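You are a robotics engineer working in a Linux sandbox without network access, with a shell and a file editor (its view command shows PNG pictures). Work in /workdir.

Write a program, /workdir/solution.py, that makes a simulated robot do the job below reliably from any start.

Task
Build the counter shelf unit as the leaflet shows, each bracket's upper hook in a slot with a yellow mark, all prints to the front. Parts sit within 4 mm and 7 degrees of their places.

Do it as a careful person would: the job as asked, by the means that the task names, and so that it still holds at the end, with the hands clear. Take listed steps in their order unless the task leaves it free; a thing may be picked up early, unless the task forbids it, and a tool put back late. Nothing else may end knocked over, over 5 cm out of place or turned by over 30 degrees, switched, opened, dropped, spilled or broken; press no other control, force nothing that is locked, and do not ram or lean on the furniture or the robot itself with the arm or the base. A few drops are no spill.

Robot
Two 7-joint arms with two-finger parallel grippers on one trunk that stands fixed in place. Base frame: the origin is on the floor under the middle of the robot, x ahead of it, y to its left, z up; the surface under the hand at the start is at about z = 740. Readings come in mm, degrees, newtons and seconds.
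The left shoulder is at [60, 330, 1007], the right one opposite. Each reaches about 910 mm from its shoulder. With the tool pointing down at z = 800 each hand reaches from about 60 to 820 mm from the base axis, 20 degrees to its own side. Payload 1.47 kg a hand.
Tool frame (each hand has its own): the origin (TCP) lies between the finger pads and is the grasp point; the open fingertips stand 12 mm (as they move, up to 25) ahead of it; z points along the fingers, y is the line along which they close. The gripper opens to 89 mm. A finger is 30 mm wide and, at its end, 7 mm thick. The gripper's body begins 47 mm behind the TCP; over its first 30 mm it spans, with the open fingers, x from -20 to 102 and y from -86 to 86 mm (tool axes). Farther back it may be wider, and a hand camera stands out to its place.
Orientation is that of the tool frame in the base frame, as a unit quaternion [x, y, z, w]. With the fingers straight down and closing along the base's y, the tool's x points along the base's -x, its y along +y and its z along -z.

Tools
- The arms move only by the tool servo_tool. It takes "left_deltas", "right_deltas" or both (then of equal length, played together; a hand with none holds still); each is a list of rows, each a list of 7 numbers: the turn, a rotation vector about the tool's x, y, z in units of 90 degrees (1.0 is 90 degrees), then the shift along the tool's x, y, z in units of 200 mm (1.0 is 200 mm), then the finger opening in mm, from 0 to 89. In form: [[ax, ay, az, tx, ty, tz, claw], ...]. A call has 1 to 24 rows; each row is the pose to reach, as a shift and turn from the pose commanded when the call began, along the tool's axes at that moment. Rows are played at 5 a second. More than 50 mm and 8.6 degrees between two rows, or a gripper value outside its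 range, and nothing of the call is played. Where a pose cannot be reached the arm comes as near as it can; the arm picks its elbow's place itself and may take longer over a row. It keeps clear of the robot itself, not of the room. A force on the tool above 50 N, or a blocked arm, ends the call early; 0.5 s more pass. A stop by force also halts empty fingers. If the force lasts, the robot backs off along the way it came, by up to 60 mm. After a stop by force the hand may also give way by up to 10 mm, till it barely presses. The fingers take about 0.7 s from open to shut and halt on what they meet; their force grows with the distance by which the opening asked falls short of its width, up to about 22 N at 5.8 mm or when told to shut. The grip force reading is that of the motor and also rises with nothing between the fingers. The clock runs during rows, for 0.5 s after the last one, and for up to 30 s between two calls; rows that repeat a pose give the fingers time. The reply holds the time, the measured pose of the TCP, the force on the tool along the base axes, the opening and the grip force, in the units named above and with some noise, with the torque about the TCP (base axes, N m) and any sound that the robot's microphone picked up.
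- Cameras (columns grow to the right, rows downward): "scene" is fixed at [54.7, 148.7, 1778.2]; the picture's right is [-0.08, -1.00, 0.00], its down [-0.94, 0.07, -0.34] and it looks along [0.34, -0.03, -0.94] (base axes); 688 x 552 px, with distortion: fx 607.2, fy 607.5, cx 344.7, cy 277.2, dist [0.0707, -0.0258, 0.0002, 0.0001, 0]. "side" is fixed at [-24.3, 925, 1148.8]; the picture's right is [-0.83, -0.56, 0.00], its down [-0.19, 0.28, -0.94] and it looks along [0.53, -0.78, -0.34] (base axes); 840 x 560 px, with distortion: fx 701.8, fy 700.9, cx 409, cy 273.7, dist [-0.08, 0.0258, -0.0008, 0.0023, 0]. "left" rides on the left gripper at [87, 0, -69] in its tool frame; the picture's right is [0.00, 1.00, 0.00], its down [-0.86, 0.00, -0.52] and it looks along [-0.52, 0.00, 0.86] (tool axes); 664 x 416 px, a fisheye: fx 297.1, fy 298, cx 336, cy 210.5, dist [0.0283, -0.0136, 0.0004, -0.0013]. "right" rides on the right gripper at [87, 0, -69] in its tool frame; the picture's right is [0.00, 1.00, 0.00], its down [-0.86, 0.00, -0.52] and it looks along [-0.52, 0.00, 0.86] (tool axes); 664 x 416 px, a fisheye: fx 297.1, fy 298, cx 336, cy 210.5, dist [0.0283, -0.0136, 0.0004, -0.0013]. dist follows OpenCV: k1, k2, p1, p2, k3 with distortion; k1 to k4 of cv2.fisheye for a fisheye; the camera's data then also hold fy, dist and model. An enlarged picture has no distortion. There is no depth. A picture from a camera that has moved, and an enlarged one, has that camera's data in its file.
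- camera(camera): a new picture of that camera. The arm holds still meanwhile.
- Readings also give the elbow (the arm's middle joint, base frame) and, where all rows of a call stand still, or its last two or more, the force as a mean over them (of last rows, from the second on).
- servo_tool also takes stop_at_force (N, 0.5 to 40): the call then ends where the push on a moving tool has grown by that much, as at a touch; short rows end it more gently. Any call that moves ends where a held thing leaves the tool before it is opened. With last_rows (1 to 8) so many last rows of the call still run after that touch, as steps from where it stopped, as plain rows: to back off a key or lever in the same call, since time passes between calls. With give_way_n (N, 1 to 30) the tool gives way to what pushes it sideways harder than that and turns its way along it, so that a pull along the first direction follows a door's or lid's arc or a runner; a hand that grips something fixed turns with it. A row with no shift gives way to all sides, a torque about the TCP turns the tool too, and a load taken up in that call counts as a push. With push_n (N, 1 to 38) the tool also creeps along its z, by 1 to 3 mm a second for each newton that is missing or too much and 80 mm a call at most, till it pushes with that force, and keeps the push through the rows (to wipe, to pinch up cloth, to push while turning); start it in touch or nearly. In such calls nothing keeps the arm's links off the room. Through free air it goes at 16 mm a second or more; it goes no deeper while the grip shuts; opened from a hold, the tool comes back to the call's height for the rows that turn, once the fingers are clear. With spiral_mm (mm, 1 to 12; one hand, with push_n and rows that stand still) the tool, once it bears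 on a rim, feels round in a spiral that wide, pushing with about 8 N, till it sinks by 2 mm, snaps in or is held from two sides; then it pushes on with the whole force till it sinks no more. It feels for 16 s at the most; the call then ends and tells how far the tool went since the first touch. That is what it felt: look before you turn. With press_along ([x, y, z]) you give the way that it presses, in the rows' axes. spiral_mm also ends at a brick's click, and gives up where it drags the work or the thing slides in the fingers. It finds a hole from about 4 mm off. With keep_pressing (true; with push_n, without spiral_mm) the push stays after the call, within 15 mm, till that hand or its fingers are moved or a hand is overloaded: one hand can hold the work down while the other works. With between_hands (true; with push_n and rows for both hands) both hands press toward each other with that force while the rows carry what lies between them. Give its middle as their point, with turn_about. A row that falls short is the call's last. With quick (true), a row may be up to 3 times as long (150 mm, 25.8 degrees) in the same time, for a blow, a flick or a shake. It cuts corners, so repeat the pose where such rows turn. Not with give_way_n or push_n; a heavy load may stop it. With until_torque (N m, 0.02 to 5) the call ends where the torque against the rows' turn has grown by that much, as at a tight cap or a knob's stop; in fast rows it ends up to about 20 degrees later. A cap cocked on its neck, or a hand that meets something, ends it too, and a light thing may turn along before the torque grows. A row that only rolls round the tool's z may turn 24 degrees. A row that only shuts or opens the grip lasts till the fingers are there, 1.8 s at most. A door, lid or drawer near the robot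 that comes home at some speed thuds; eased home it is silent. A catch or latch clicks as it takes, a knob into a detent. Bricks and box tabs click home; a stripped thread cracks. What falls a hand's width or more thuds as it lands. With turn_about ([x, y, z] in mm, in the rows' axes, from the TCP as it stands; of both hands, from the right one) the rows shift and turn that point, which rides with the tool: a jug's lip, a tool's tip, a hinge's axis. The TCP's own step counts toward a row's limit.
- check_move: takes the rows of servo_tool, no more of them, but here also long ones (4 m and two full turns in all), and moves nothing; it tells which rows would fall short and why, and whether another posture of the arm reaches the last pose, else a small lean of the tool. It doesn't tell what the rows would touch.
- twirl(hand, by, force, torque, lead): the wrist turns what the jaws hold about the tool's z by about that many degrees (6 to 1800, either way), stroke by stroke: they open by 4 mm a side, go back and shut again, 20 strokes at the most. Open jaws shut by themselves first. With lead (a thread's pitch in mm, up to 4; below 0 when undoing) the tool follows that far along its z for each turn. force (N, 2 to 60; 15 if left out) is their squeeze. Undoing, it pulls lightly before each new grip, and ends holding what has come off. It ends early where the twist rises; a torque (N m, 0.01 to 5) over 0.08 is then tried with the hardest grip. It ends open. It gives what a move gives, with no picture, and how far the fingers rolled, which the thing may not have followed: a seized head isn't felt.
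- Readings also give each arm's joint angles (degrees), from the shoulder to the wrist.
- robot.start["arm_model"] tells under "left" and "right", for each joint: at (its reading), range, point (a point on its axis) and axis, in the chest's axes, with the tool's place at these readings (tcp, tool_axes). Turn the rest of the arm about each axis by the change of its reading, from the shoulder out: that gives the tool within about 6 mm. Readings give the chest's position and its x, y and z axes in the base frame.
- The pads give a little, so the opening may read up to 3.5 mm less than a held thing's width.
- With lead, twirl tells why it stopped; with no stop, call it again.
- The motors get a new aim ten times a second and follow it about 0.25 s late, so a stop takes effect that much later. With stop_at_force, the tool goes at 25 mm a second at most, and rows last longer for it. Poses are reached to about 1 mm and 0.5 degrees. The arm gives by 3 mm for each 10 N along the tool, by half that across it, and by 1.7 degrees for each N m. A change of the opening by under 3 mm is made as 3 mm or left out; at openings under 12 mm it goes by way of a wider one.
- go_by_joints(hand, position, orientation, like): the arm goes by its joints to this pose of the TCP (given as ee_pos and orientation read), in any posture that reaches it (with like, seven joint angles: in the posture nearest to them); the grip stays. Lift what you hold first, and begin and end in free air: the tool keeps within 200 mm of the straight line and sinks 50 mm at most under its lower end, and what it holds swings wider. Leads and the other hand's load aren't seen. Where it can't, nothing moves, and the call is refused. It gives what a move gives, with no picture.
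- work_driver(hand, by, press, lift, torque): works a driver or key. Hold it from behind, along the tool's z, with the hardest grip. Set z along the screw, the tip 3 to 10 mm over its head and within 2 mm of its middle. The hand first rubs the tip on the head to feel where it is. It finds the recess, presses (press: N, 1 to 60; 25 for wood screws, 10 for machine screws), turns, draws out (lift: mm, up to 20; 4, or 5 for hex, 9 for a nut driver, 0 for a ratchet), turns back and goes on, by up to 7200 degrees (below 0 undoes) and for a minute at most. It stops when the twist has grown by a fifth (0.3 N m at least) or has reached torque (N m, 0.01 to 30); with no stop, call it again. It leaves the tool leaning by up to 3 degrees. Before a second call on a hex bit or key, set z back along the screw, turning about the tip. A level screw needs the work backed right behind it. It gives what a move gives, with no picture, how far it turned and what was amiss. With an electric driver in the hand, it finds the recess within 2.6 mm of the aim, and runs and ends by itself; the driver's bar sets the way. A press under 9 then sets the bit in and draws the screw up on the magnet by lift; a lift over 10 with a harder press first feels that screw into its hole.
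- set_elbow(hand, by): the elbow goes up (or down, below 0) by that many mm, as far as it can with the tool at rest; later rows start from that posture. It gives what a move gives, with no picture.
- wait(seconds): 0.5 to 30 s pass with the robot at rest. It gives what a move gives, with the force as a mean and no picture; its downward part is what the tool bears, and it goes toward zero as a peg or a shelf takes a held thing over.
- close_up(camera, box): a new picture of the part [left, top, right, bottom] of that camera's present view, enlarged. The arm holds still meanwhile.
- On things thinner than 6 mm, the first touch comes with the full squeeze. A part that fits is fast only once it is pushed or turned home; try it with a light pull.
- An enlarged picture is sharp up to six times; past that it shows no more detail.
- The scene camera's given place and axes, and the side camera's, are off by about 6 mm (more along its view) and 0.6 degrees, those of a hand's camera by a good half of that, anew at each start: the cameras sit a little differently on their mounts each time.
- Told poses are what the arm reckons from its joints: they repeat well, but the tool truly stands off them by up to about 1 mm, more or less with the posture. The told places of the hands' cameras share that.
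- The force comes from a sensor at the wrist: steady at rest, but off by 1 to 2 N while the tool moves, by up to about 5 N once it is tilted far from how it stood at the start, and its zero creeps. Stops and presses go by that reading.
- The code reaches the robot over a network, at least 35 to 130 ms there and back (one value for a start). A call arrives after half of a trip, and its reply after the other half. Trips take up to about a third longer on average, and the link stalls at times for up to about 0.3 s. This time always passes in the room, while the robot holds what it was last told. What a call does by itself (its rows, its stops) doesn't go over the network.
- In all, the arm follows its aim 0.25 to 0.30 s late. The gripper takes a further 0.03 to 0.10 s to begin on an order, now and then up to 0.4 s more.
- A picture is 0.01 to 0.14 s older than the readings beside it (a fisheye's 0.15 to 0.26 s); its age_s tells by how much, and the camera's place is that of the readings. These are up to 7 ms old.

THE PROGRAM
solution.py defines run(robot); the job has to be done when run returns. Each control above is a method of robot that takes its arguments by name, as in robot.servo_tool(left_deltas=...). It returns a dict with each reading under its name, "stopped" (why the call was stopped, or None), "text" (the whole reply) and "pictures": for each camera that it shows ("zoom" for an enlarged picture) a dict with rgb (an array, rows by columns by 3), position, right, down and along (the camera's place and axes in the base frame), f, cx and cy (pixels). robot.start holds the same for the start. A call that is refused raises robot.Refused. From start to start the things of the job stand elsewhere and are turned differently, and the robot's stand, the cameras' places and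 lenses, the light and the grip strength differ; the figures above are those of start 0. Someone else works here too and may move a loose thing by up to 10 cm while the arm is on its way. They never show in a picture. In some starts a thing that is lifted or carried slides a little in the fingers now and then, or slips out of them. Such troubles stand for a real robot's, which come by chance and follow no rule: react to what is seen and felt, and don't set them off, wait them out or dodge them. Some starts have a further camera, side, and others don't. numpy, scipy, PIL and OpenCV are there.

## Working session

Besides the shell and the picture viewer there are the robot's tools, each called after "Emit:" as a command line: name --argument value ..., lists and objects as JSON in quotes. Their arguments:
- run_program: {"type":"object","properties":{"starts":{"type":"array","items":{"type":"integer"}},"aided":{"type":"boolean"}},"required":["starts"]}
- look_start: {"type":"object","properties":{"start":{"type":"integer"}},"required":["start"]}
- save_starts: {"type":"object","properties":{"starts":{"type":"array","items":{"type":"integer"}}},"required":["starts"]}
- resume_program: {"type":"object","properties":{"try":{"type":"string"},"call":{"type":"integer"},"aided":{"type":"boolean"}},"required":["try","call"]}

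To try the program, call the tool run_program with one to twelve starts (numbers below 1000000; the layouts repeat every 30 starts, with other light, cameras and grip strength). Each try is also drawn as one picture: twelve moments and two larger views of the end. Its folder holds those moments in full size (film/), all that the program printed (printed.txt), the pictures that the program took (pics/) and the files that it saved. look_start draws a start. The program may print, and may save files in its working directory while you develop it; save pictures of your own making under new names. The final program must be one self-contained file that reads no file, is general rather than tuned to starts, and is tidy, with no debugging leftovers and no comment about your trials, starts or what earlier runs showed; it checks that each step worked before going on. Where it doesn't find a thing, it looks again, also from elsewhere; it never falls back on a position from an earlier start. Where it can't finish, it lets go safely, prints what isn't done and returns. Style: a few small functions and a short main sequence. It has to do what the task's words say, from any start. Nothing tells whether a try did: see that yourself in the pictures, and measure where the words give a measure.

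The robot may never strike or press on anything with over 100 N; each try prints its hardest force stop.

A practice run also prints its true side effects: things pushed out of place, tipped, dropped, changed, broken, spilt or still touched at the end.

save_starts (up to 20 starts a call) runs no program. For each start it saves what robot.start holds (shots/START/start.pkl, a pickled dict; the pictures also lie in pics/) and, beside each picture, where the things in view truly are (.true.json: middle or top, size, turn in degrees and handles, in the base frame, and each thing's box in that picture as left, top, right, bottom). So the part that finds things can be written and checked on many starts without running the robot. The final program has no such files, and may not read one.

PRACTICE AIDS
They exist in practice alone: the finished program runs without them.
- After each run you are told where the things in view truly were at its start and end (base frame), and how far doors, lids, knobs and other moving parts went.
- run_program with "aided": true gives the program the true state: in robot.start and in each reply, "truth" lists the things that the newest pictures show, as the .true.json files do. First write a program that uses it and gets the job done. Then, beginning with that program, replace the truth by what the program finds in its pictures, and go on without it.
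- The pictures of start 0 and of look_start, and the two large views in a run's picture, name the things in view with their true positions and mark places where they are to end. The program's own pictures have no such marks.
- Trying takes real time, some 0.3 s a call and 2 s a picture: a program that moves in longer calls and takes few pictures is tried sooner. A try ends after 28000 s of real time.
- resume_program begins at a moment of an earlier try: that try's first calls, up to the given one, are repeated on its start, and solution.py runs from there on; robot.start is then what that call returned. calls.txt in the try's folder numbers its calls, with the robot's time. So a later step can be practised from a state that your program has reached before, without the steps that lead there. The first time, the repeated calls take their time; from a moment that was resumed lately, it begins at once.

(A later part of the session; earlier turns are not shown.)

```bash
cd /workdir; cat src/i_work.py src/j_job.py
```

```text
# ---------------------------------------------------------------- taking and setting

def refit(thing, views, others, spread):
    """Move a thing to where the views show it, if they take in its place at all."""
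    found = fit(thing, views, others, spread)
    note(thing, found, views)  #D
    if 0 < found.match < FOUND:
        thing.match = 0.0
        raise Lost(f"the {thing.kind} is not where it was")
    thing.pose = found.pose


def right_way_round(part, turns, views, others, spread):
    """Of the part turned in several ways, the one that suits the views and has its print where it belongs."""
    guesses = [Thing(part.kind, part.pose @ turn) for turn in turns]
    fits = [fit(guess, views, others, spread(guess)) for guess in guesses]
    print("  inspect", part.kind, [(round(t.match, 2), round(float(printed(t, views, others)), 2)) for t in fits])  #D
    return max(fits, key=lambda t: t.match + printed(t, views, others) + 0.02 * (t is fits[0]))


def inspect(bench, part):
    """Look at a loose part from both sides and settle which way round it is."""
    views, others, turns = bench.close_ups(part), hiders(part, bench.things()), flips(part.kind)
    if at_rest(part):
        turns = turns[:len(turns) // 2]
    elif len(symmetries(part.kind)) > 1:
        turns = [max(turns, key=lambda turn: (part.pose @ turn)[2, 2])]
    part.pose = right_way_round(part, turns, views, others, lambda t: leeway(t, 4, 10 if t.kind == "upright" else 2)).pose
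    refit(part, views, others, leeway(part, 1, 1))
    if part.kind == "upright":
        part.marks = yellowness(part, views, others)
    part.inspected = True


def seize(bench, hand, part, grasp):
    """Bring the fingers round a part and shut them.  Gives the part's pose in the tool's frame."""
    def tool(back):
        return part.pose @ grasp.aim @ pose(z=-back)

    hand.claw, hand.grasp, others = grasp.claw, grasp, hiders(part, bench.things())
    bench.travel(hand, tool(70))
    refit(part, bench.peer(hand, part, part.corners()), others, leeway(part, 3, 1.5))
    hand.close_in(tool(grasp.depth + 15))
    refit(Thing(part.kind, part.pose), [hand.look(part.corners())], others, leeway(part, 0.7, 0.5))
    if hand.move(tool(4), 4, stop_at_force=6):
        hand.move(tool(-6 if grasp.depth < 10 else 0), 2, stop_at_force=5)
    if norm(apply(inv(hand.pose), tool(0)[:3, 3]).clip((-9, -9, 0))) > 4:
        let_go(bench, hand, -hand.pose[:3, 2])
        raise Trouble(f"the fingers did not get round the {part.kind}")
    if hand.stopped:
        hand.move(hand.pose @ pose(z=fingertip(grasp.claw) - fingertip(grasp.width) - 1))
    hand.grip(0)
    off = vector(inv(hand.pose) @ tool(0)) * [1, 0, 1, 0, 1, 0]
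    print("  gripped", hand.opening, hand.force, off)  #D
    if not -min(4, grasp.width / 2) < hand.opening - grasp.width < min(3, grasp.width / 2) + grasp.wedge:
        part.match = 0.0
        let_go(bench, hand, -hand.pose[:3, 2])
        raise Lost(f"the {part.kind} is not between the fingers")
    return pose(*off) @ inv(grasp.pose)


def take(bench, hand, part, grasp):
    """Grip a loose part and lift it out.  One that had fallen has to be looked at again in the hand."""
    bench.park(hand.mate)
    held = seize(bench, hand, part, grasp)
    bench.loose.remove(part)
    hand.load, part.inspected, part.pose = part, at_rest(part), held
    rises = [pose(z=up) @ hand.pose for up in range(50, 320, 15)]
    clear = rises[np.argmax(crowding(hand, rises, apply(held, skin(part.shape.boxes)), bench.relief()) < 3)]
    if not hand.move(clear, 4, stop_at_force=12) and hand.stopped:
        let_go(bench, hand, -hand.pose[:3, 2])
        raise Lost(f"the {part.kind} did not come along")


def let_go(bench, hand, way):
    hand.load = None
    hand.grip(hand.grasp.claw)
    bench.withdraw(hand, way, hand.grasp.depth + 25)


def slack(hand, stiff):
    """How far a load may have slid in the fingers, in its own axes; stiff is what the pads allow."""
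    pinched = np.abs(hand.load.pose[1, :3]) > 0.7
    return np.r_[np.where(pinched, stiff, 1.6), np.where(pinched, 0.9, 0.7 * stiff)]


def hand_over(bench, giver, seat):
    """Let the other hand look at the part and, if it has to be held otherwise, take it over."""
    taker, (grasp, giver.load.pose, place) = giver.mate, choose_takeover(bench, giver, seat)
    bench.go(giver, place)
    taker.claw, part = grasp.claw, giver.held()[0]
    bench.travel(taker, part.pose @ grasp.pose @ pose(z=-130))
    views = bench.peer(taker, part, part.corners(25))
    found = locate(part, views, [], slack(giver, 0.6))
    found = right_way_round(found, flips(part.kind)[:4 if part.kind == "fence" else 1], views, [], lambda t: leeway(t, 1, 1))
    note(part, found, views, "shown")  #D
    if found.match < FOUND:
        raise Trouble(f"the {part.kind} is not to be seen in the fingers")
    giver.load.pose, giver.load.inspected = inv(giver.pose) @ found.pose, True
    fitting = [load for _, _, load in takeovers(part.kind, giver.load.pose, giver.grasp.claw, [(0, grasp)])]
    as_thought = norm(found.corners() - part.corners(), axis=1).max() < 35 and fitting and np.allclose(fitting[0], giver.load.pose)
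    if as_thought and not ready(bench, giver, seat):
        giver.load.pose = seize(bench, taker, found, grasp)
        taker.load = giver.load
        let_go(bench, giver, -giver.pose[:3, 2])


def watch(bench, hand, seat):
    """See with the other hand how the part lies in the fingers, against its carriers; whether it has slid or turned."""
    part, things = hand.held()[0], bench.things()
    view = hand.mate.look(np.vstack([part.corners(8), *map(seat.focus, seat.carriers)]))
    fits = [fit(c, [view], [part, *hiders(c, things)], (2, 2, 2, 0.05, 0.05, 0.05)) for c in seat.carriers]
    for c, found in zip(seat.carriers, fits):  #D
        note(c, found, [view], "ref")  #D
    errors = [found.middle() - c.middle() for c, found in zip(seat.carriers, fits) if found.match > FOUND]
    view.tool = pose(*-np.sum(errors, 0) / len(errors)) @ view.tool if errors else view.tool
    found = locate(part, [view], things, slack(hand, 0.03))
    note(part, found, [view], "held")  #D
    hand.load.inspected = not 0 < found.match < FOUND - 0.07
    moved = found.match > FOUND and norm(found.corners() - part.corners(), axis=1).max() > 1.6
    if moved:
        hand.load.pose = inv(hand.pose) @ found.pose
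    return moved


def ready(bench, hand, seat):
    """Whether the hand holds its part firmly, in a known way, and so that it can set it."""
    cost, _ = setting_cost(hand, seat, hand.load.pose, hand.grasp.claw, bench.relief())
    return hand.load.inspected and cost < np.inf and purchase(seat.kind, hand.load.pose) > 120


def line_up(hand, seat):
    """Close in on the mouth of a seat in short steps, each of which takes out some of the sideways error."""
    mouth, out = seat.way[1, :3], unit(seat.way[0, :3] - seat.way[1, :3])
    hand.close_in(seat.tool(hand.load.pose, seat.way[1] + np.r_[14 * out, 0]), hand.load.pose[:3, 3])
    for gap in (10, 7, 4.5, 2, 0):
        off = mouth + gap * out - seat.reached(hand)
        if not seat.nudge(hand, 0.45 * off + 0.55 * (off @ out) * out, 1.5, 2.5):
            break
    print("   at", seat.reached(hand))  #D


def advance(hand, seat, last, stop):
    """Bring the load along one leg of a seat's way.  Where it meets a rim, tap round for the gap."""
    def left():
        return (stop[:3] - seat.reached(hand)) @ way

    way = unit(stop[:3] - last[:3])
    across, least, taps = np.linalg.svd(way[None])[2][1:], np.inf, 0
    while left() > 0 and taps < 8:
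        if seat.nudge(hand, way * min(left(), 13), 1.0, 2.5) and left() > 1.5:
            seat.nudge(hand, way * left(), 4 if left() > 40 else 1.5, 5)
        print("  felt", stop, "at", seat.reached(hand), hand.force)  #D
        if left() < 3.5 - min(stop[2], 0):
            break
        if left() < least - 2.5:
            least, middle, taps = left(), seat.reached(hand), 0
        taps += 1
        aside = 0.8 * taps ** 0.5 * np.array([np.cos(2.4 * taps), np.sin(2.4 * taps)])
        seat.nudge(hand, -2 * way, 2, 7)
        seat.nudge(hand, (aside + across @ (middle - seat.reached(hand))) @ across, 2, 4)
    return taps < 8


def feel_in(hand, seat):
    """Follow the seat's way in by touch, as far as the load goes."""
    for last, stop in zip(seat.way[1:], seat.way[2:]):
        if stop[3] != last[3]:
            pivot = seat.pose() @ pose(*seat.reached(hand))
            hand.move(pivot @ pose(ry=stop[3] - last[3]) @ inv(pivot) @ hand.pose, stop_at_force=7)
        if not advance(hand, seat, last, stop):
            break


def draw_out(hand, seat):
    for last, stop in zip(seat.way[::-1], seat.way[-2::-1]):
        advance(hand, seat, last, stop)


def put(bench, hand, seat):
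    """Set what the hand holds into its seat, and let go only once it is seen to be home."""
    hand.load.pose = setting_cost(hand, seat, hand.load.pose, hand.grasp.claw, bench.relief())[1]
    bench.go(hand, seat.tool(hand.load.pose, seat.way[0]))
    for carrier in seat.carriers:
        refit(carrier, bench.peer(hand, carrier, seat.focus(carrier)), hiders(carrier, bench.things()), Seat.SPREADS[carrier.kind])
    bench.post_watcher(hand, [seat.tool(hand.load.pose, stop) for stop in seat.way[[0, 1, -1]]])
    for _ in range(4):
        watch(bench, hand, seat)
        if not ready(bench, hand, seat):
            raise Trouble(f"the {seat.kind} has slid too far in the fingers")
        line_up(hand, seat)
        if not watch(bench, hand, seat):
            feel_in(hand, seat)
            watch(bench, hand, seat)
            if np.all(np.abs(seat.reached(hand)) < (4, 4, 3.5)):
                break
        draw_out(hand, seat)
    else:
        raise Trouble(f"the {seat.name} does not go in")
    part, part.pose = hand.load, seat.pose()
    bench.loose.append(part)
    let_go(bench, hand, UP)
    bench.park(hand.mate)
    if not accept(bench, seat, part, bench.peer(hand, part, part.corners())):
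        raise Lost(f"the {seat.name} is not in its place")


def accept(bench, seat, part, views):
    """Count a loose part as built in if the views show it home in the seat."""
    found = seat.seen(views, [t for t in bench.things() if t is not part])
    if found.match > FOUND:
        seat.part, part.pose = part, found.pose
        bench.loose.remove(part)
        bench.built.append(part)
    return seat.part is not None


def fetch(bench, seat):
    """Get a part for the seat into a hand, looked over and held so that it can be set."""
    while not bench.holder():
        part, hand, grasp = choose(bench, seat)
        if part.inspected or at_rest(part) and len(symmetries(part.kind)) > 1:
            take(bench, hand, part, grasp)
        else:
            inspect(bench, part)
    for _ in range(5):
        if ready(bench, bench.holder(), seat):
            return bench.holder()
        hand_over(bench, bench.holder(), seat)
    raise Trouble(f"the {seat.kind} is not held so that it can be set")


def recover(bench, seat, trouble):
    """Draw the hands back after a trouble.  If something has gone astray, find out where everything is now."""
    for hand in bench.hands:
        hand.shunned += [] if isinstance(trouble, Lost) else [hand.pose]
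    bench.retreat()
    if isinstance(trouble, Lost):
        look_round(bench, [], seat)
        for part in [t for t in bench.loose if t.kind == seat.kind and not at_rest(t)]:
            if not (distance(part, seat.filled()) < 10 and accept(bench, seat, part, bench.close_ups(part))):
                inspect(bench, part)


def fill(bench, seat):
    """Fill a seat; after any trouble, recover and try again."""
    trouble = None
    for hand in bench.hands:
        hand.shunned = []
    for _ in range(8):
        try:
            if trouble:
                recover(bench, seat, trouble)
            if not seat.part:
                put(bench, fetch(bench, seat), seat)
            return
        except Trouble as caught:
            print(f"{seat.name}: {caught}")
            trouble = caught
    raise Trouble(f"the {seat.name} could not be set")


def lay_down(bench, hand):
    """Lower what a hand holds onto a free spot of the table and let go of it."""
    low = apply(hand.pose, hand.points())[:, 2].min()
    spots = itertools.product(range(280, 700, 20), range(-400, 560, 20))
    poses = np.array([frame((x, y, hand.pose[2, 3] - low + TABLE + 26), hand.pose[:3, :3].T) for x, y in spots])
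    bench.go(hand, poses[np.argmin(crowding(hand, poses, hand.points(), bench.relief(hand)) + 3 * strain(hand, poses))])
    hand.shift((0, 0, -60), 3, stop_at_force=4)
    let_go(bench, hand, UP)

# ---------------------------------------------------------------- the job

def marked_slots(bench, posts):
    """The heights of the two slots with a yellow mark.  If these have not shown yet, the uprights are looked at again."""
    for post in (None, *posts):
        if post:
            post.marks = yellowness(post, bench.close_ups(post), hiders(post, bench.things()))
        marked = SLOTS[np.maximum(posts[0].marks, posts[1].marks) > 0.7]
        if len(marked) == 2:
            return marked
    raise Trouble("the two yellow marks are not to be seen")


def leaflet(bench):
    """The seats in the leaflet's order; each is worked out once those before it are filled."""
    def drop(depth):
        return [(0, 0, depth + 28, 0), (0, 0, depth + 3, 0), (0, 0, -4, 0)]

    base = bench.built[0]
    sockets = [Seat(f"{name} upright", [base], pose(side * POST, 0, FLOOR), drop(35))
               for side, name in zip(SIDES, ("left", "right"))]
    yield from sockets
    yield Seat("bottom fence", [base], pose(0, -104.9, 23), drop(12))
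    posts = [seat.part for seat in sockets]
    for name, depth in (("lower", 197), ("upper", 100)):
        way = [(0, 0, depth + up, 1.6) for up in (30, 6, -20)] + [(0, 0, -4, 0)]
        yield Seat(f"{name} panel", posts, pose(z=-depth), way, POST_TOP)
    for name, slot in zip(("lower", "upper"), marked_slots(bench, posts)):
        for side, post in zip(("left", "right"), posts):
            way = [(-38, 0, 7.4, 0), (-12, 0, 7.4, 0), (1.2, 0, 7.4, 0), (1.2, 0, -4, 0)]
            yield Seat(f"{name} {side} bracket", [post], pose(0, -10, 5.8, rz=90), way, slot)
        shelf = Seat(f"{name} shelf", posts, pose(0, -57.7, -6.2), [(0, -20, 38, 0), (0, 0, 15, 0), (0, 0, -4, 0)], slot)
        yield shelf
        yield Seat(f"{name} fence", [shelf.part], pose(0, -40.9, 17.4), drop(13))
        for side, x in (("left", -35), ("right", 35)):
            yield Seat(f"{name} {side} divider", [shelf.part], pose(x, 2.5, 18, rz=90), drop(12))
    yield Seat("header", posts, pose(z=-12), drop(12), POST_TOP)


def stand_down(bench):
    """Lay down what is still held and take the hands away."""
    try:
        bench.retreat()
        if bench.holder():
            lay_down(bench, bench.holder())
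            bench.retreat()
    except Trouble as trouble:
        print(f"The hands could not be cleared: {trouble}.")


def run(robot):
    bench = Bench(robot)
    begin(bench)  #D
    try:
        take_stock(bench)
        for seat in leaflet(bench):
            mark(bench, seat)  #D
            fill(bench, seat)
        print("The shelf unit is built.")
    except Trouble as trouble:
        left = collections.Counter(PARTS) - collections.Counter(t.kind for t in bench.built)
        print(f"Not done, as {trouble}. Still to be set: {', '.join(f'{n} x {kind}' for kind, n in left.items())}.")
    stand_down(bench)
```

```bash
cd /workdir; cat w/rec.py; cat w/lg.sh; cat w/res.py; cat w/st.py; cat w/vf.py; cat w/vv.py; ls w
```

```text
# ---- dev recorder
import pickle as _pk, time as _tm, builtins as _bi, traceback as _tb
def print(*a,**k):
    with open('log.txt','a') as f: _bi.print(*a,**k,file=f)
np.set_printoptions(precision=2,suppress=True,linewidth=200)
_LOG=[]; _TRUTH=[None]; _TAG=['']; _FITS=[]; _B=[None]
_look0=Hand.look
def _look(self,at=None):
    v=_look0(self,at); v.index=len(_LOG)
    _LOG.append(dict(pic={k:x for k,x in v.picture.items() if k!='rgb'},hand=self.name,tool=v.tool,opening=self.opening,blocks=list(v.blocks),mload=(self.mate.load.kind,self.mate.pose@self.mate.load.pose) if self.mate.load else None,mount=self.mount.copy(),joints=self.joints,tag=_TAG[0],truth=_TRUTH[0],load=(self.load.kind,self.load.pose) if self.load else None,call=SPY.n))
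    _pk.dump(_LOG,open('views.pkl','wb')); return v
Hand.look=_look
def note(thing,found,views,tag=''):
    print('  fit',tag,thing.kind,'%.2f'%found.match,vector(inv(thing.pose)@found.pose),'v',[v.index for v in views])
    _FITS.append(dict(kind=thing.kind,before=thing.pose,after=found.pose,match=found.match,views=[v.index for v in views],tools=[v.tool for v in views],tag=tag,seat=_TAG[0],things=[(t.kind,t.pose) for t in _B[0].things() if t is not thing]))
    _pk.dump(_FITS,open('fits.pkl','wb'))
def begin(bench): _B[0]=bench; _TAG[0]='survey'
def mark(bench,seat):
    _TAG[0]=seat.name
    if seat.name=='left upright': print([(t.kind[:3],round(t.match,2)) for t in bench.things()],[h.mount for h in bench.hands])
    print('==',seat.name,'call',SPY.n,'t',SPY.time,'cpu %.0f'%_tm.process_time())
    st=lambda L:[(t.kind,t.pose,t.inspected,t.marks) for t in L]
    _pk.dump(dict(call=SPY.n,start=dict(arm_model=SPY.start['arm_model'],pictures={h.name:{k:x for k,x in h.lens.items() if k!='rgb'} for h in bench.hands}),loose=st(bench.loose),built=st(bench.built),fixed=st(bench.fixed),area=bench.area,hands=[(h.mount,h.claw) for h in bench.hands]),open('state_%s.pkl'%seat.name.replace(' ','_'),'wb'))
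class _Spy:
    def __init__(s,r): s.r=r; s.start=r.start; s.Refused=r.Refused; s.n=0; s.time=0
    def __getattr__(s,k):
        f=getattr(s.r,k)
        def g(**kw):
            r=f(**kw); s.n+=1; s.kw=kw; s.time=r.get('time',s.time); s.last=r
            if r.get('truth'): _TRUTH[0]=r['truth']
            if r.get('stopped'): print('   [%d] stop: %s'%(s.n,r['stopped'][:80]))
            return r
        return g
_run0=run
def run(robot):
    global SPY
    SPY=_Spy(robot); t=_tm.time(); c=_tm.process_time()
    _pk.dump(robot.start.get('truth'),open('truth.pkl','wb'))
    try: _run0(SPY)
    except Exception as e: print(_tb.format_exc()[-900:]); _bi.print('EXC',_TAG[0],repr(e)[:150])
    finally: print('calls',SPY.n,'sim',SPY.time,'real %.0f cpu %.0f'%(_tm.time()-t,_tm.process_time()-c))
cv2.setNumThreads(1)
try:
    import ctypes as _ct
        _d=_ct.CDLL(_l)
        for _n in ('openblas_set_num_threads','scipy_openblas_set_num_threads64_','scipy_openblas_set_num_threads','openblas_set_num_threads64_'):
            if hasattr(_d,_n): getattr(_d,_n)(1)
except Exception: pass
#!/bin/bash
f=$(printf "/workdir/runs/%03d_start$2/log.txt" $1)
if [ -n "$4" ]; then sed -n "/== $3/,/== $4/p" $f; else sed -n "/== $3/,\$p" $f; fi | grep -v '^    [^ ]\|^     *[~^]\|Traceback' | sed 's/  */ /g; s/\[ /[/g; s/ \]/]/g; s/stopped in row//; s/the force on the tool changed by as much as was.*/F/; s/File "solution.py", line//' | cut -c1-200
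"""res.py RUN START seat_name [xN] : dev build that resumes at the mark of that seat"""
import sys,pickle,glob,base64,zlib,numpy as np,subprocess
run,s,name=int(sys.argv[1]),int(sys.argv[2]),sys.argv[3]; D=f'/workdir/runs/{run:03d}_start{s}'
d=pickle.load(open(f'{D}/state_{name}.pkl','rb'))
if 'start' not in d:
    st=pickle.load(open(f'/workdir/shots/{s%30}/start.pkl','rb')); V=pickle.load(open(D+'/views.pkl','rb'))
    d['start']=dict(arm_model=st['arm_model'],pictures={h:next(v['pic'] for v in V if v['hand']==h) for h in('left','right')})
def plain(x):
    if isinstance(x,np.ndarray): return ('A',x.tolist())
    if isinstance(x,np.generic): return x.item()
    if isinstance(x,dict): return {k:plain(v) for k,v in x.items()}
    if isinstance(x,(list,tuple)): return [plain(v) for v in x]
    return x
src=''.join(open(f).read() for f in sorted(glob.glob('/workdir/src/*.py')))
src+=f'''
_STATE={plain(d)!r}
def _un(x):
    if isinstance(x,tuple): return np.array(x[1])
    if isinstance(x,dict): return {{k:_un(v) for k,v in x.items()}}
    if isinstance(x,list): return [_un(v) for v in x]
    return x
def restore(robot):
    d=_un(_STATE); st=dict(robot.start); st.update(d['start']); robot.n=d['call']
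    for p in st['pictures'].values(): p['rgb']=np.zeros((416,664,3),np.uint8)
    st['stopped']=None; robot.start=st; b=Bench(robot)
    def mk(L):
        out=[]
        for k,p,i,m in L:
            t=Thing(k,p); t.inspected,t.marks=i,m; out.append(t)
        return out
    b.loose,b.built,b.fixed,b.area=mk(d['loose']),mk(d['built']),mk(d['fixed']),d['area']
    for h,(m,c) in zip(b.hands,d['hands']): h.mount,h.claw=m,c
    begin(b); it=leaflet(b)
    for t in b.built[1:]+[None]:
        seat=next(it); seat.part=t
    return b,seat,it
UNTIL={sys.argv[5].replace('_',' ') if len(sys.argv)>5 else None!r}
def run(robot):
    bench,seat,rest=restore(robot)
    for seat in itertools.chain([seat],rest):
        if seat.name==UNTIL: break
        mark(bench,seat); fill(bench,seat)
    else:
        for hand in bench.hands: bench.park(hand)
'''
if len(sys.argv)>4 and sys.argv[4]!='-': src+=open(f'/workdir/w/{sys.argv[4]}.py').read()
open('/workdir/solution.py','w').write(src+open('/workdir/w/rec.py').read()); compile(open('/workdir/solution.py').read(),'s','exec')
print('resume',D.split('/')[-1],'call',d['call'])
__name__='x'
exec(open('/workdir/w/vf.py').read())
class Rb: pass
def state(run,s,name):
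    r=Rb(); r.start=pickle.load(open(f'/workdir/shots/{s%30}/start.pkl','rb')); b=Bench(r)
    d=pickle.load(open(f'/workdir/runs/{run:03d}_start{s}/state_{name}.pkl','rb'))
    def mk(L):
        out=[]
        for k,p,i,m in L:
            t=Thing(k,p); t.inspected,t.marks=i,m; out.append(t)
        return out
    b.loose,b.built,b.fixed,b.area=mk(d['loose']),mk(d['built']),mk(d['fixed']),d['area']
    for h,(m,c) in zip(b.hands,d['hands']): h.mount,h.claw=m,c
    it=leaflet(b)
    for t in b.built[1:]+[None]:
        seat=next(it); seat.part=t
    return b,seat
"""vf.py run start fitidx,fitidx.. [scale] : draws fits"""
exec(open('/workdir/w/dev.py').read())
def loadrun(run,s):
    V,H=runviews(run,s); d=glob.glob(f'/workdir/runs/{run:03d}_start{s}')[0]
    for v in V: H[v.log['hand']].mount=v.log['mount']
    return V,pickle.load(open(d+'/fits.pkl','rb'))
def show(V,F,idx,out='pics/vf.png',cols=3,scale=.8,which='after'):
    ims=[]
    for k in idx:
        f=F[k]; t=Thing(f['kind'],f[which]); o=hiders(t,[Thing(*x) for x in f['things']])
        for i in f['views']:
            v=V[i]; v.tool=f['tools'][f['views'].index(i)] if 'tools' in f else v.tool
            im=draw(v,[t],o,gain=1.5)
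            cv2.putText(im,'%d v%d %s %.2f'%(k,i,f['kind'],f['match']),(5,18),0,.6,(0,255,255),2); ims.append(im)
    grid(ims,out,cols,scale)
if __name__=='__main__':
    V,F=loadrun(int(sys.argv[1]),int(sys.argv[2]))
    if len(sys.argv)<4:
        for k,f in enumerate(F): print(k,f['seat'],f['tag'],f['kind'],'%.2f'%f['match'],f['views'])
    else: show(V,F,[int(k) for k in sys.argv[3].split(',')],scale=float(sys.argv[4]) if len(sys.argv)>4 else .8)
"""vv.py run:start:view,view ... : draws the (non-ref) fits that used these views, before (red) and after (green)"""
__name__='x'; exec(open('/workdir/w/vf.py').read()); ims=[]
for a in sys.argv[1:]:
    run,s,vs=a.split(':'); V,F=loadrun(int(run),int(s))
    for i in map(int,vs.split(',')):
        f=[f for f in F if i in f['views'] and f['tag']!='ref']; v=V[i]
        if not f: ims.append(draw(v,[],gain=1.5)); continue
        f=f[-1]; v.tool=f['tools'][f['views'].index(i)]; t=Thing(f['kind'],f['after']); o=hiders(t,[Thing(*x) for x in f['things']])
        im=draw(v,[t],o,gain=1.5); b=Thing(f['kind'],f['before']); e=apply(b.pose,b.shape.edges).mean(1)
        if distance(b,t)>2:
            for u,w in v.project(e[v.sees(e,[b,*o])]): cv2.circle(im,(int(u*16),int(w*16)),10,(0,0,255),-1,cv2.LINE_AA,4)
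        cv2.putText(im,'%s v%d %s %.2f'%(s,i,f['kind'],f['match']),(5,18),0,.6,(0,255,255),2); ims.append(im)
grid(ims,'pics/a.png',3,.9)
aid.py
ba.py
cam.py
d_base.py
d_base2.py
d_base3.py
d_shelf.py
dev.py
dims.py
e1.py
e2.py
e3.py
e4.py
e5.py
e6.py
ed.py
fnd.py
g1.py
lg.sh
m.py
m1.png
m1.py
m2.png
mock.py
mont.py
names.py
p1.py
p2.py
plan30.py
rec.py
res.py
slide.py
st.py
t1.py
t2.py
t3.py
t4.py
t5.py
t6.py
top0.png
top1.png
tr.py
upr.py
vf.py
vv.py
x1.py
x2.py
x3.py
x4.py
x5.py
x6.py
x7.py
x8.py
xlib.py
```

```bash
cd /workdir; grep -n "^[a-zA-Z ,]*: \|^calls\|Error\|is built" runs/031_*/log.txt | cut -c1-170
```

```text
runs/031_start100/log.txt:119:lower left bracket: the bracket slipped from the fingers
runs/031_start100/log.txt:192:lower shelf: the shelf is not where it was
runs/031_start100/log.txt:300:upper right bracket: no bracket is within reach
runs/031_start100/log.txt:314:upper right bracket: no bracket is within reach
runs/031_start100/log.txt:318:upper right bracket: no bracket is within reach
runs/031_start100/log.txt:322:upper right bracket: no bracket is within reach
runs/031_start100/log.txt:326:upper right bracket: no bracket is within reach
runs/031_start100/log.txt:330:upper right bracket: no bracket is within reach
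runs/031_start100/log.txt:334:upper right bracket: no bracket is within reach
runs/031_start100/log.txt:338:upper right bracket: no bracket is within reach
runs/031_start100/log.txt:340:calls 1372 sim 2266.9 real 2833 cpu 308
runs/031_start101/log.txt:209:lower shelf: the shelf is not where it was
runs/031_start101/log.txt:371:upper shelf: no shelf is within reach
runs/031_start101/log.txt:385:upper shelf: no shelf is within reach
runs/031_start101/log.txt:389:upper shelf: no shelf is within reach
runs/031_start101/log.txt:403:upper shelf: no shelf is within reach
runs/031_start101/log.txt:417:upper shelf: no shelf is within reach
runs/031_start101/log.txt:431:upper shelf: no shelf is within reach
runs/031_start101/log.txt:435:upper shelf: no shelf is within reach
runs/031_start101/log.txt:439:upper shelf: no shelf is within reach
runs/031_start101/log.txt:441:calls 1489 sim 2575.2 real 3172 cpu 313
runs/031_start107/log.txt:160:lower shelf: the shelf cannot be handed over
runs/031_start107/log.txt:161:lower shelf: the shelf cannot be handed over
runs/031_start107/log.txt:162:lower shelf: the shelf cannot be handed over
runs/031_start107/log.txt:163:lower shelf: the shelf cannot be handed over
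runs/031_start107/log.txt:164:lower shelf: the shelf cannot be handed over
runs/031_start107/log.txt:165:lower shelf: the shelf cannot be handed over
runs/031_start107/log.txt:166:lower shelf: the shelf cannot be handed over
runs/031_start107/log.txt:167:lower shelf: the shelf cannot be handed over
runs/031_start107/log.txt:171:calls 631 sim 1111.3 real 1548 cpu 136
runs/031_start120/log.txt:170:lower shelf: the shelf is not where it was
runs/031_start120/log.txt:191:lower shelf: the shelf cannot be handed over
runs/031_start120/log.txt:192:lower shelf: the shelf cannot be handed over
runs/031_start120/log.txt:193:lower shelf: the shelf cannot be handed over
runs/031_start120/log.txt:194:lower shelf: the shelf cannot be handed over
runs/031_start120/log.txt:195:lower shelf: the shelf cannot be handed over
runs/031_start120/log.txt:196:lower shelf: the shelf cannot be handed over
runs/031_start120/log.txt:197:lower shelf: the shelf cannot be handed over
runs/031_start120/log.txt:200:calls 698 sim 1204.9 real 1634 cpu 154
runs/031_start133/log.txt:209:lower fence: the fence has slid too far in the fingers
runs/031_start133/log.txt:212:lower fence: the fence is not to be seen in the fingers
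runs/031_start133/log.txt:216:lower fence: the fence is not where it was
runs/031_start133/log.txt:234:lower fence: the fence has slid too far in the fingers
runs/031_start133/log.txt:237:lower fence: the fence is not to be seen in the fingers
runs/031_start133/log.txt:240:lower fence: the fence is not to be seen in the fingers
runs/031_start133/log.txt:456:The shelf unit is built.
runs/031_start133/log.txt:457:calls 1594 sim 2534.3 real 3311 cpu 229
runs/031_start138/log.txt:288:upper shelf: the shelf is not where it was
runs/031_start138/log.txt:302:upper shelf: the shelf is not where it was
runs/031_start138/log.txt:316:upper shelf: no shelf is within reach
runs/031_start138/log.txt:320:upper shelf: no shelf is within reach
runs/031_start138/log.txt:324:upper shelf: no shelf is within reach
runs/031_start138/log.txt:328:upper shelf: no shelf is within reach
runs/031_start138/log.txt:332:upper shelf: no shelf is within reach
runs/031_start138/log.txt:336:upper shelf: no shelf is within reach
runs/031_start138/log.txt:338:calls 1306 sim 2172.3 real 2683 cpu 222
runs/031_start142/log.txt:72:lower panel: no free path
runs/031_start142/log.txt:74:lower panel: the robot refused: it found no way there; nothing moved
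runs/031_start142/log.txt:76:lower panel: the robot refused: it found no way there; nothing moved
runs/031_start142/log.txt:78:lower panel: the robot refused: it found no way there; nothing moved
runs/031_start142/log.txt:80:lower panel: the robot refused: it found no way there; nothing moved
runs/031_start142/log.txt:82:lower panel: the robot refused: it found no way there; nothing moved
runs/031_start142/log.txt:84:lower panel: the robot refused: it found no way there; nothing moved
runs/031_start142/log.txt:86:lower panel: the robot refused: it found no way there; nothing moved
runs/031_start142/log.txt:89:The hands could not be cleared: the robot refused: it found no way there; nothing moved.
runs/031_start142/log.txt:90:calls 375 sim 630.9 real 999 cpu 107
runs/031_start143/log.txt:59:bottom fence: the fence slipped from the fingers
runs/031_start143/log.txt:72:bottom fence: the fence is not where it was
runs/031_start143/log.txt:352:upper right bracket: the bracket slipped from the fingers
runs/031_start143/log.txt:375:upper right bracket: the bracket is not where it was
runs/031_start143/log.txt:399:upper right bracket: no bracket is within reach
runs/031_start143/log.txt:433:upper right bracket: the bracket is not where it was
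runs/031_start143/log.txt:450:upper right bracket: the bracket is not where it was
runs/031_start143/log.txt:464:upper right bracket: no bracket is within reach
runs/031_start143/log.txt:479:upper right bracket: the bracket is not where it was
runs/031_start143/log.txt:493:upper right bracket: no bracket is within reach
runs/031_start143/log.txt:495:calls 1630 sim 2975.3 real 3839 cpu 517
runs/031_start145/log.txt:398:The shelf unit is built.
runs/031_start145/log.txt:400:calls 1381 sim 2215.7 real 2907 cpu 198
runs/031_start93/log.txt:373:The shelf unit is built.
runs/031_start93/log.txt:374:calls 1344 sim 2215.1 real 2842 cpu 172
runs/031_start98/log.txt:73:lower panel: the panel has slid too far in the fingers
runs/031_start98/log.txt:84:lower panel: the panel has slid too far in the fingers
runs/031_start98/log.txt:101:lower panel: the panel has slid too far in the fingers
runs/031_start98/log.txt:117:lower panel: the panel has slid too far in the fingers
runs/031_start98/log.txt:130:lower panel: the panel has slid too far in the fingers
runs/031_start98/log.txt:132:lower panel: the robot refused: it found no way there; nothing moved
runs/031_start98/log.txt:144:lower panel: the panel has slid too far in the fingers
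runs/031_start98/log.txt:197:lower left bracket: the bracket slipped from the fingers
runs/031_start98/log.txt:210:lower left bracket: the bracket is not where it was
runs/031_start98/log.txt:236:lower left bracket: the bracket has slid too far in the fingers
runs/031_start98/log.txt:239:lower left bracket: the bracket is not to be seen in the fingers
runs/031_start98/log.txt:242:lower left bracket: the bracket is not to be seen in the fingers
runs/031_start98/log.txt:245:lower left bracket: the bracket is not to be seen in the fingers
runs/031_start98/log.txt:248:lower left bracket: the bracket is not to be seen in the fingers
runs/031_start98/log.txt:251:lower left bracket: the bracket is not to be seen in the fingers
runs/031_start98/log.txt:254:calls 1118 sim 1989.3 real 2804 cpu 252
```

```bash
cd /workdir; sed -n '108,135p;285,320p' runs/031_start100/log.txt | sed 's/  */ /g' | cut -c1-330; echo -------; sed -n '345,400p' runs/031_start143/log.txt | sed 's/  */ /g' | cut -c1-230
```

```text
 fit held panel 0.61 [-0. 0. -0.11 0. 0.22 -0. ] v [79]
 fit seated panel 0.54 [ 0.23 0.68 -0.36 -0.04 -0.06 -0.17] v [80, 81]
== lower left bracket call 425 t 755.2 cpu 146
 plan right 31.1 [-54.6 -0. 8.5 0. 165. 0. ] 16 0.0
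 inspect bracket [(0.75, 0.0), (0.36, 0.0)]
 fit bracket 0.76 [-0.01 0. 0.07 -0.04 -0.06 -0. ] v [82, 83]
 plan right 31.1 [-54.6 -0. 8.5 0. 165. 0. ] 16 0.0
 fit bracket 0.72 [-0.34 -0.06 -0.54 0.06 -0.33 -0.03] v [84, 85]
 fit bracket 0.78 [ 0.12 -0.04 0.13 0.1 0.03 0.02] v [86]
 gripped 2.9 [-0.1 0.9 -0.2] [ 0.22 0. -0.37 -0. -0.09 -0. ]
 [460] stop: stopped in row 10 (right hand): the held thing left the tool; the commanded pose
lower left bracket: the bracket slipped from the fingers
 stray bracket 0.72 0.60 [358. 238. 752.] [359. 237. 751.]
 stray bracket 0.70 0.59 [369. 233. 747.] [359. 237. 751.]
 stray bracket 0.68 0.60 [357. 238. 747.] [359. 237. 751.]
 stray bracket 0.67 0.60 [368. 233. 747.] [359. 237. 751.]
 stray bracket 0.67 0.60 [359. 235. 758.] [359. 237. 751.]
 stray bracket 0.67 0.60 [359. 238. 749.] [359. 237. 751.]
 stray bracket 0.66 0.60 [362. 240. 759.] [359. 237. 751.]
 stray bracket 0.66 0.60 [369. 232. 757.] [359. 237. 751.]
 fit seated bracket 0.20 [ 0.48 1.56 1.34 1.16 -0.6 -0.12] v [96, 95, 91, 97, 93]
[('pla', 0.57, 415, -196, 748), ('sma', 0.62, 349, 62, 752), ('hol', 0.62, 565, 348, 749), ('she', 0.54, 460, 325, 757), ('she', 0.51, 295, 336, 756), ('fen', 0.52, 365, -195, 761), ('fen', 0.51, 322, -204, 761), ('div', 0.5, 349, 172, 764), ('div', 0.47, 350, 48, 763), ('div', 0.49, 347, -14, 763), ('div', 0.5, 351, 110, 764), 
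 inspect bracket [(0.72, 0.0), (0.3, 0.0), (0.27, 0.0), (0.32, 0.0)]
 fit bracket 0.71 [ 0.01 0. -0.01 -0.01 0.02 -0. ] v [98, 99]
 plan right 31.8 [-54.6 -0. 8.5 0. 165. 0. ] 16 0.0
 inspect bracket [(0.76, 0.0), (0.38, 0.0)]
 fit bracket 0.76 [-0. 0.01 0.04 -0.16 -0.02 0. ] v [100, 101]
 plan right 31.7 [-54.6 -0. 8.5 0. 165. 0. ] 16 0.0
 fit bracket 0.78 [-0.11 0.08 -0. 0.04 -0.08 0.07] v [191]
 gripped 2.9 [ 1.9 -1. 0. ] [-0.14 -0. 0.18 0. -0.21 0. ]
 fit upright 0.68 [-0.45 0.74 -0.12 0.37 0.15 -0.29] v [192, 193]
 fit ref upright 0.56 [-0.03 -0.08 -0.79 -0.02 -0. -0. ] v [194]
 fit held bracket 0.51 [ 0.57 0. -0.08 0. 0.15 -0. ] v [194]
 at [-12.75 -0.52 7.76]
 fit ref upright 0.58 [-0.18 -0.13 -0.81 -0.02 -0. -0. ] v [195]
 fit held bracket 0.55 [ 0.93 0. 0.03 0. 0.2 -0. ] v [195]
 felt [1.2 0. 7.4 0. ] at [0.16 0.14 7.17] [ 1.7 -1.2 -0.9]
 [1054] stop: stopped in row 11 (left hand): the force on the tool changed by as much as was a
 felt [ 1.2 0. -4. 0. ] at [0.58 0.07 0.54] [ 1.4 -1. -0.2]
 fit ref upright 0.54 [-0.08 0.81 -0.89 -0.01 -0. -0. ] v [196]
 fit held bracket 0.57 [-0.44 0. -0.21 0. 0.14 -0. ] v [196]
 fit seated bracket 0.79 [-0.66 -0.33 0.28 0.05 -1.43 0.11] v [197, 198]
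== upper right bracket call 1066 t 1752.5 cpu 258
upper right bracket: no bracket is within reach
 gone bracket 0.6989188599508783 14.491317634920565
 stray bracket 0.74 0.70 [360. 240. 745.] [361. 237. 743.]
 stray bracket 0.72 0.70 [363. 240. 752.] [361. 237. 743.]
 stray bracket 0.70 0.70 [375. 235. 747.] [361. 237. 743.]
 stray bracket 0.66 0.70 [361. 237. 754.] [361. 237. 743.]
 stray bracket 0.66 0.70 [364. 237. 755.] [361. 237. 743.]
 stray bracket 0.66 0.70 [363. 239. 750.] [361. 237. 743.]
 stray bracket 0.64 0.70 [361. 234. 758.] [361. 237. 743.]
 stray bracket 0.64 0.70 [376. 235. 749.] [361. 237. 743.]
 fit seated bracket 0.21 [ 0.86 -0.62 -0.4 -0.4 0.8 3.98] v [202, 201, 207, 200, 199]
[('pla', 0.57, 415, -196, 748), ('sma', 0.62, 349, 62, 752), ('hol', 0.62, 565, 348, 749), ('fen', 0.51, 322, -204, 761), ('div', 0.5, 349, 172, 764), ('div', 0.49, 347, -14, 763), ('hea', 0.54, 610, 405, 778), ('she', 0.6, 475, 352, 738), ('bra', 0.7, 361, 237, 743), ('bas', 0.36, 502, 58, 761), ('upr', 0.54, 535, 169, 864), ('
 inspect bracket [(0.72, 0.0), (0.21, 0.0), (0.23, 0.0), (0.18, 0.0)]
 fit bracket 0.73 [ 0.01 -0.03 -0.02 -0. 0.02 -0.02] v [209, 210]
upper right bracket: no bracket is within reach
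[('pla', 0.57, 415, -196, 748), ('sma', 0.62, 349, 62, 752), ('hol', 0.62, 565, 348, 749), ('fen', 0.51, 322, -204, 761), ('div', 0.5, 349, 172, 764), ('div', 0.49, 347, -14, 763), ('hea', 0.54, 610, 405, 778), ('she', 0.6, 475, 352, 738), ('bra', 0.7, 360, 236, 742), ('bas', 0.36, 502, 58, 761), ('upr', 0.54, 535, 169, 864), ('
 inspect bracket [(0.72, 0.0), (0.23, 0.0), (0.2, 0.0), (0.16, 0.0)]
 fit bracket 0.72 [-0. 0.01 0.01 0.01 -0.01 0.01] v [221, 222]
upper right bracket: no bracket is within reach
[('pla', 0.57, 415, -196, 748), ('sma', 0.62, 349, 62, 752), ('hol', 0.62, 565, 348, 749), ('fen', 0.51, 322, -204, 761), ('div', 0.5, 349, 172, 764), ('div', 0.49, 347, -14, 763), ('hea', 0.54, 610, 405, 778), ('she', 0.6, 475, 352, 738), ('bra', 0.7, 360, 236, 742), ('bas', 0.36, 502, 58, 761), ('upr', 0.54, 535, 169, 864), ('
 inspect bracket [(0.7, 0.0), (0.22, 0.0), (0.19, 0.0), (0.2, 0.0)]
-------
 inspect bracket [(0.71, 0.0), (0.27, 0.0)]
 fit bracket 0.72 [-0.01 0.01 0.12 -0.01 -0.08 0.02] v [199, 200]
 plan right 30.8 [-50.22 0. 6.7 179.83 -0. 7.85] 16 0.0
 fit bracket 0.77 [-0.46 -1.1 -0.63 -0.2 -0.17 0.06] v [201, 202]
 fit bracket 0.77 [ 0.26 -0.05 -0.07 -0.13 -0.02 -0.07] v [203]
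 gripped 2.8 [ 1. 0.7 -0.6] [ 0.29 -0. 0.46 -0. -0.05 0. ]
 [1173] stop: stopped in row 6 (right hand): the held thing left the tool; the commanded pose 
upper right bracket: the bracket slipped from the fingers
 stray bracket 0.08 0.44 [605. 105. 892.] [601. 97. 858.]
 stray bracket 0.07 0.39 [606. 102. 877.] [615. 107. 871.]
 stray bracket 0.07 0.41 [605. 106. 887.] [600. 97. 862.]
 stray bracket 0.07 0.40 [606. 100. 883.] [608. 99. 852.]
 stray bracket 0.07 0.43 [620. 38. 884.] [614. 25. 855.]
 stray bracket 0.07 0.40 [606. 99. 874.] [614. 101. 849.]
 stray bracket 0.07 0.45 [622. 35. 876.] [613. 34. 853.]
 stray bracket 0.07 0.47 [592. 99. 875.] [592. 98. 856.]
 fit seated bracket 0.25 [ 0.21 -0.89 -2.76 0.58 -4.06 -1.04] v [206, 205, 211, 204, 210]
[('pla', 0.65, 478, -200, 749), ('sma', 0.58, 387, 57, 752), ('hol', 0.54, 647, 349, 749), ('she', 0.49, 484, 343, 758), ('fen', 0.61, 427, -199, 761), ('div', 0.52, 397, 104, 764), ('div', 0.53, 409, 165, 764), ('hea', 0.6, 647, 
 stray bracket 0.12 0.45 [593. 580. 787.] [597. 579. 802.]
 stray bracket 0.11 0.46 [591. 573. 785.] [593. 583. 749.]
 stray bracket 0.10 0.48 [600. 620. 788.] [596. 630. 759.]
 stray bracket 0.10 0.51 [604. 647. 765.] [588. 653. 735.]
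 stray bracket 0.08 0.35 [ 318. -456. 789.] [ 320. -445. 788.]
 stray bracket 0.08 0.49 [603. 629. 759.] [594. 612. 757.]
 stray bracket 0.08 0.53 [599. 641. 769.] [595. 645. 725.]
 stray bracket 0.08 0.46 [603. 609. 768.] [594. 608. 781.]
 fit seated bracket 0.24 [ 1.7 0.47 3.72 -0.62 0.85 0.14] v [206, 216, 215, 205, 211]
[('pla', 0.65, 478, -200, 749), ('sma', 0.58, 387, 57, 752), ('hol', 0.54, 647, 349, 749), ('she', 0.49, 484, 343, 758), ('fen', 0.61, 427, -199, 761), ('div', 0.52, 397, 104, 764), ('div', 0.53, 409, 165, 764), ('hea', 0.6, 647, 
 inspect bracket [(0.29, 0.0), (0.33, 0.0), (0.23, 0.0), (0.24, 0.0)]
 fit bracket 0.37 [ 0.17 1.37 -0.16 1.28 -0.59 -0.32] v [224, 225]
upper right bracket: the bracket is not where it was
 gone bracket 0.44234325490576926 13.74282893566543
 stray bracket 0.07 0.38 [622. 30. 892.] [628. 34. 890.]
 stray bracket 0.07 0.46 [604. 105. 884.] [601. 97. 860.]
 stray bracket 0.07 0.35 [613. 39. 907.] [616. 30. 894.]
 stray bracket 0.07 0.42 [605. 100. 874.] [610. 101. 832.]
 stray bracket 0.07 0.42 [602. 99. 882.] [598. 95. 858.]
 stray bracket 0.07 0.39 [602. 93. 891.] [597. 101. 882.]
 stray bracket 0.07 0.42 [624. 30. 883.] [623. 34. 859.]
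 stray bracket 0.06 0.39 [603. 103. 894.] [604. 110. 859.]
 fit seated bracket 0.24 [-0.19 -1.84 0.26 1.33 -1.05 -1.09] v [228, 233, 227, 232, 226]
[('pla', 0.65, 478, -200, 749), ('sma', 0.58, 387, 57, 752), ('hol', 0.54, 647, 349, 749), ('she', 0.49, 484, 343, 758), ('fen', 0.61, 427, -199, 761), ('div', 0.52, 397, 104, 764), ('div', 0.53, 409, 165, 764), ('hea', 0.6, 647, 
 stray bracket 0.08 0.43 [595. 578. 791.] [597. 587. 792.]
 stray bracket 0.08 0.46 [595. 608. 789.] [598. 604. 789.]
 stray bracket 0.08 0.47 [631. 174. 944.] [630. 162. 936.]
 stray bracket 0.07 0.53 [629. 174. 949.] [621. 174. 933.]
 stray bracket 0.07 0.39 [604. 101. 875.] [605. 101. 872.]
 stray bracket 0.07 0.39 [627. 173. 942.] [622. 188. 929.]
 stray bracket 0.07 0.53 [602. 103. 886.] [591. 94. 859.]
 stray bracket 0.07 0.48 [617. 28. 885.] [612. 28. 862.]
 fit seated bracket 0.23 [-0.53 -0.56 3.24 0.4 1.66 -3.68] v [228, 238, 237, 233, 227]
[('pla', 0.65, 478, -200, 749), ('sma', 0.58, 387, 57, 752), ('hol', 0.54, 647, 349, 749), ('she', 0.49, 484, 343, 758), ('fen', 0.61, 427, -199, 761), ('div', 0.52, 397, 104, 764), ('div', 0.53, 409, 165, 764), ('hea', 0.6, 647, 
 inspect bracket [(0.5, 0.0), (0.33, 0.0), (0.59, 0.0), (0.3, 0.0)]
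 fit bracket 0.60 [-0.07 0.01 -0.08 -0.04 -0.15 -0.02] v [246, 247]
upper right bracket: no bracket is within reach
 gone bracket 0.3672523879376394 15.333771755138883
```

```bash
cd /workdir; ls runs/031_start100 runs/031_start100/pics | head -40; cat w/dev.py; cat w/aid.py; cat w/tr.py
```

```text
runs/031_start100:
calls.txt
film
film.png
fits.pkl
log.txt
pics
printed.txt
solution.py
state_bottom_fence.pkl
state_left_upright.pkl
state_lower_fence.pkl
state_lower_left_bracket.pkl
state_lower_left_divider.pkl
state_lower_panel.pkl
state_lower_right_bracket.pkl
state_lower_right_divider.pkl
state_lower_shelf.pkl
state_right_upright.pkl
state_upper_left_bracket.pkl
state_upper_panel.pkl
state_upper_right_bracket.pkl
truth.pkl
views.pkl

runs/031_start100/pics:
000_left.json
000_left.png
000_right.json
000_right.png
000_scene.json
000_scene.png
000_side.json
000_side.png
010_right.json
010_right.png
014_right.json
014_right.png
017_right.json
017_right.png
"""offline helpers: exec the src files and wrap recorded pictures"""
import sys,glob,json,pickle,re,numpy as np,cv2
np.set_printoptions(precision=2,suppress=True,linewidth=200)
for f in sorted(glob.glob('/workdir/src/*.py')): exec(compile(open(f).read(),f,'exec'))
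def loadpic(path):
    p=json.load(open(path[:-4]+'.json')); p['rgb']=cv2.imread(path)[:,:,::-1].copy(); return p
class FakeHand:
    def __init__(s,m=None): s.mount=np.zeros(6) if m is None else np.array(m,float)
def toldframe(p): return frame(p['position'],[p[k] for k in('right','down','along')])
def oldview(run,n,base,hand,opening=89):
    g=lambda n:loadpic(glob.glob(f'/workdir/runs/{run:03d}_*/pics/{n:03d}_*.png')[0])
    return View(g(n),hand,toldframe(g(base))@inv(CAMERA),opening)
def draw(view,things,others=(),scale=1,gain=1.0,hand=False):
    im=view.picture['rgb'][:,:,::-1].astype(float); im=(255*(im/255)**(1/gain)).astype(np.uint8)
    im=cv2.resize(im,None,fx=scale,fy=scale,interpolation=cv2.INTER_CUBIC)
    for t in things:
        e=apply(t.pose,t.shape.edges).mean(1); s=view.sees(e,[*things,*others]); uv=(view.project(e[s])+.5)*scale-.5
        for u,v in uv: cv2.circle(im,(int(u*16),int(v*16)),int(12*max(1,scale**.5)),(255,0,255) if t.kind in('header',) else (0,255,0),-1,cv2.LINE_AA,4)
    if hand:
        for b in view.blocks[0][1]:
            for a,c in wires(*b.T):
                uv=(view.project(apply(view.tool,np.linspace(a,c,12)))+.5)*scale-.5
                cv2.polylines(im,[np.clip(uv,-5000,5000).astype(np.int32)],False,(0,255,255),1)
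    return im
def grid(ims,out,cols=3,scale=1):
    h=max(i.shape[0] for i in ims); w=max(i.shape[1] for i in ims); rows=(len(ims)+cols-1)//cols
    M=np.zeros((rows*h,cols*w,3),np.uint8)
    for k,i in enumerate(ims): M[k//cols*h:k//cols*h+i.shape[0],k%cols*w:k%cols*w+i.shape[1]]=i
    cv2.imwrite(out,cv2.resize(M,None,fx=scale,fy=scale,interpolation=cv2.INTER_AREA))
def runviews(run,start=None,use='tcp'):
    d=glob.glob(f'/workdir/runs/{run:03d}_start{"*" if start is None else start}')[0]
    L=pickle.load(open(d+'/views.pkl','rb')); files=[f for f in sorted(glob.glob(d+'/pics/*.png'),key=lambda f:int(f.split('/')[-1].split('_')[0])) if not f.split('/')[-1].startswith('000_')]
    H={'left':FakeHand(),'right':FakeHand()}; out=[]
    for l,f in list(zip(L,files))[:globals().get("NMAX")]:
        p=dict(l['pic']); p['rgb']=cv2.imread(f)[:,:,::-1].copy(); H[l['hand']].name=l['hand']
        v=View(p,H[l['hand']],l['tool'],l.get('blocks') or [(l['tool'],finger_boxes(l['opening']))]); v.log=l; v.tag=l['tag']; v.file=f
        if use=='cam': v.tool=toldframe(p)@inv(CAMERA)
        out.append(v)
    return out,H
"""truth -> Things (dev only)"""
KIND={'shelf base':'base','slotted upright':'upright','back panel':'panel','shelf bracket':'bracket','shelf divider':'divider','metal shelf':'shelf','price fence':'fence'}
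def thing_of(t):
    k=KIND.get(t['name'],'header' if 'header' in t['name'] else None)
    if k is None: return None
    P=pose(*t['centre'],rz=t['yaw']+(90 if k=='bracket' else 0))
    T=Thing(k,P@pose(*-SHAPES[k].bounds.mean(0))); T.truth=t; return T
def layout_truth(s):
    out=[]
    for f in glob.glob(f'/workdir/shots/{s%30}/pics/*.true.json')+glob.glob(f'/workdir/shots/{s%30}/*.true.json'):
        d=json.load(open(f)); d=d if isinstance(d,list) else d.get('things',d)
        for t in d:
            if not any(o['name']==t['name'] and norm(np.subtract(o['centre'],t['centre']))<3 for o in out): out.append(t)
    return out
import pickle,sys,numpy as np
np.set_printoptions(precision=1,suppress=True,linewidth=200)
run,s=int(sys.argv[1]),int(sys.argv[2]); V=pickle.load(open(f'/workdir/runs/{run:03d}_start{s}/views.pkl','rb'))
for k in map(int,sys.argv[3].split(',')):
    v=V[k]; print(k,v['tag'],v['call'],v['tool'][:3,3])
    for t in v['truth']:
        if any(w in t['name'] for w in sys.argv[4].split(',')): print('   ',{a:b for a,b in t.items() if a not in('box','boxes')})
```

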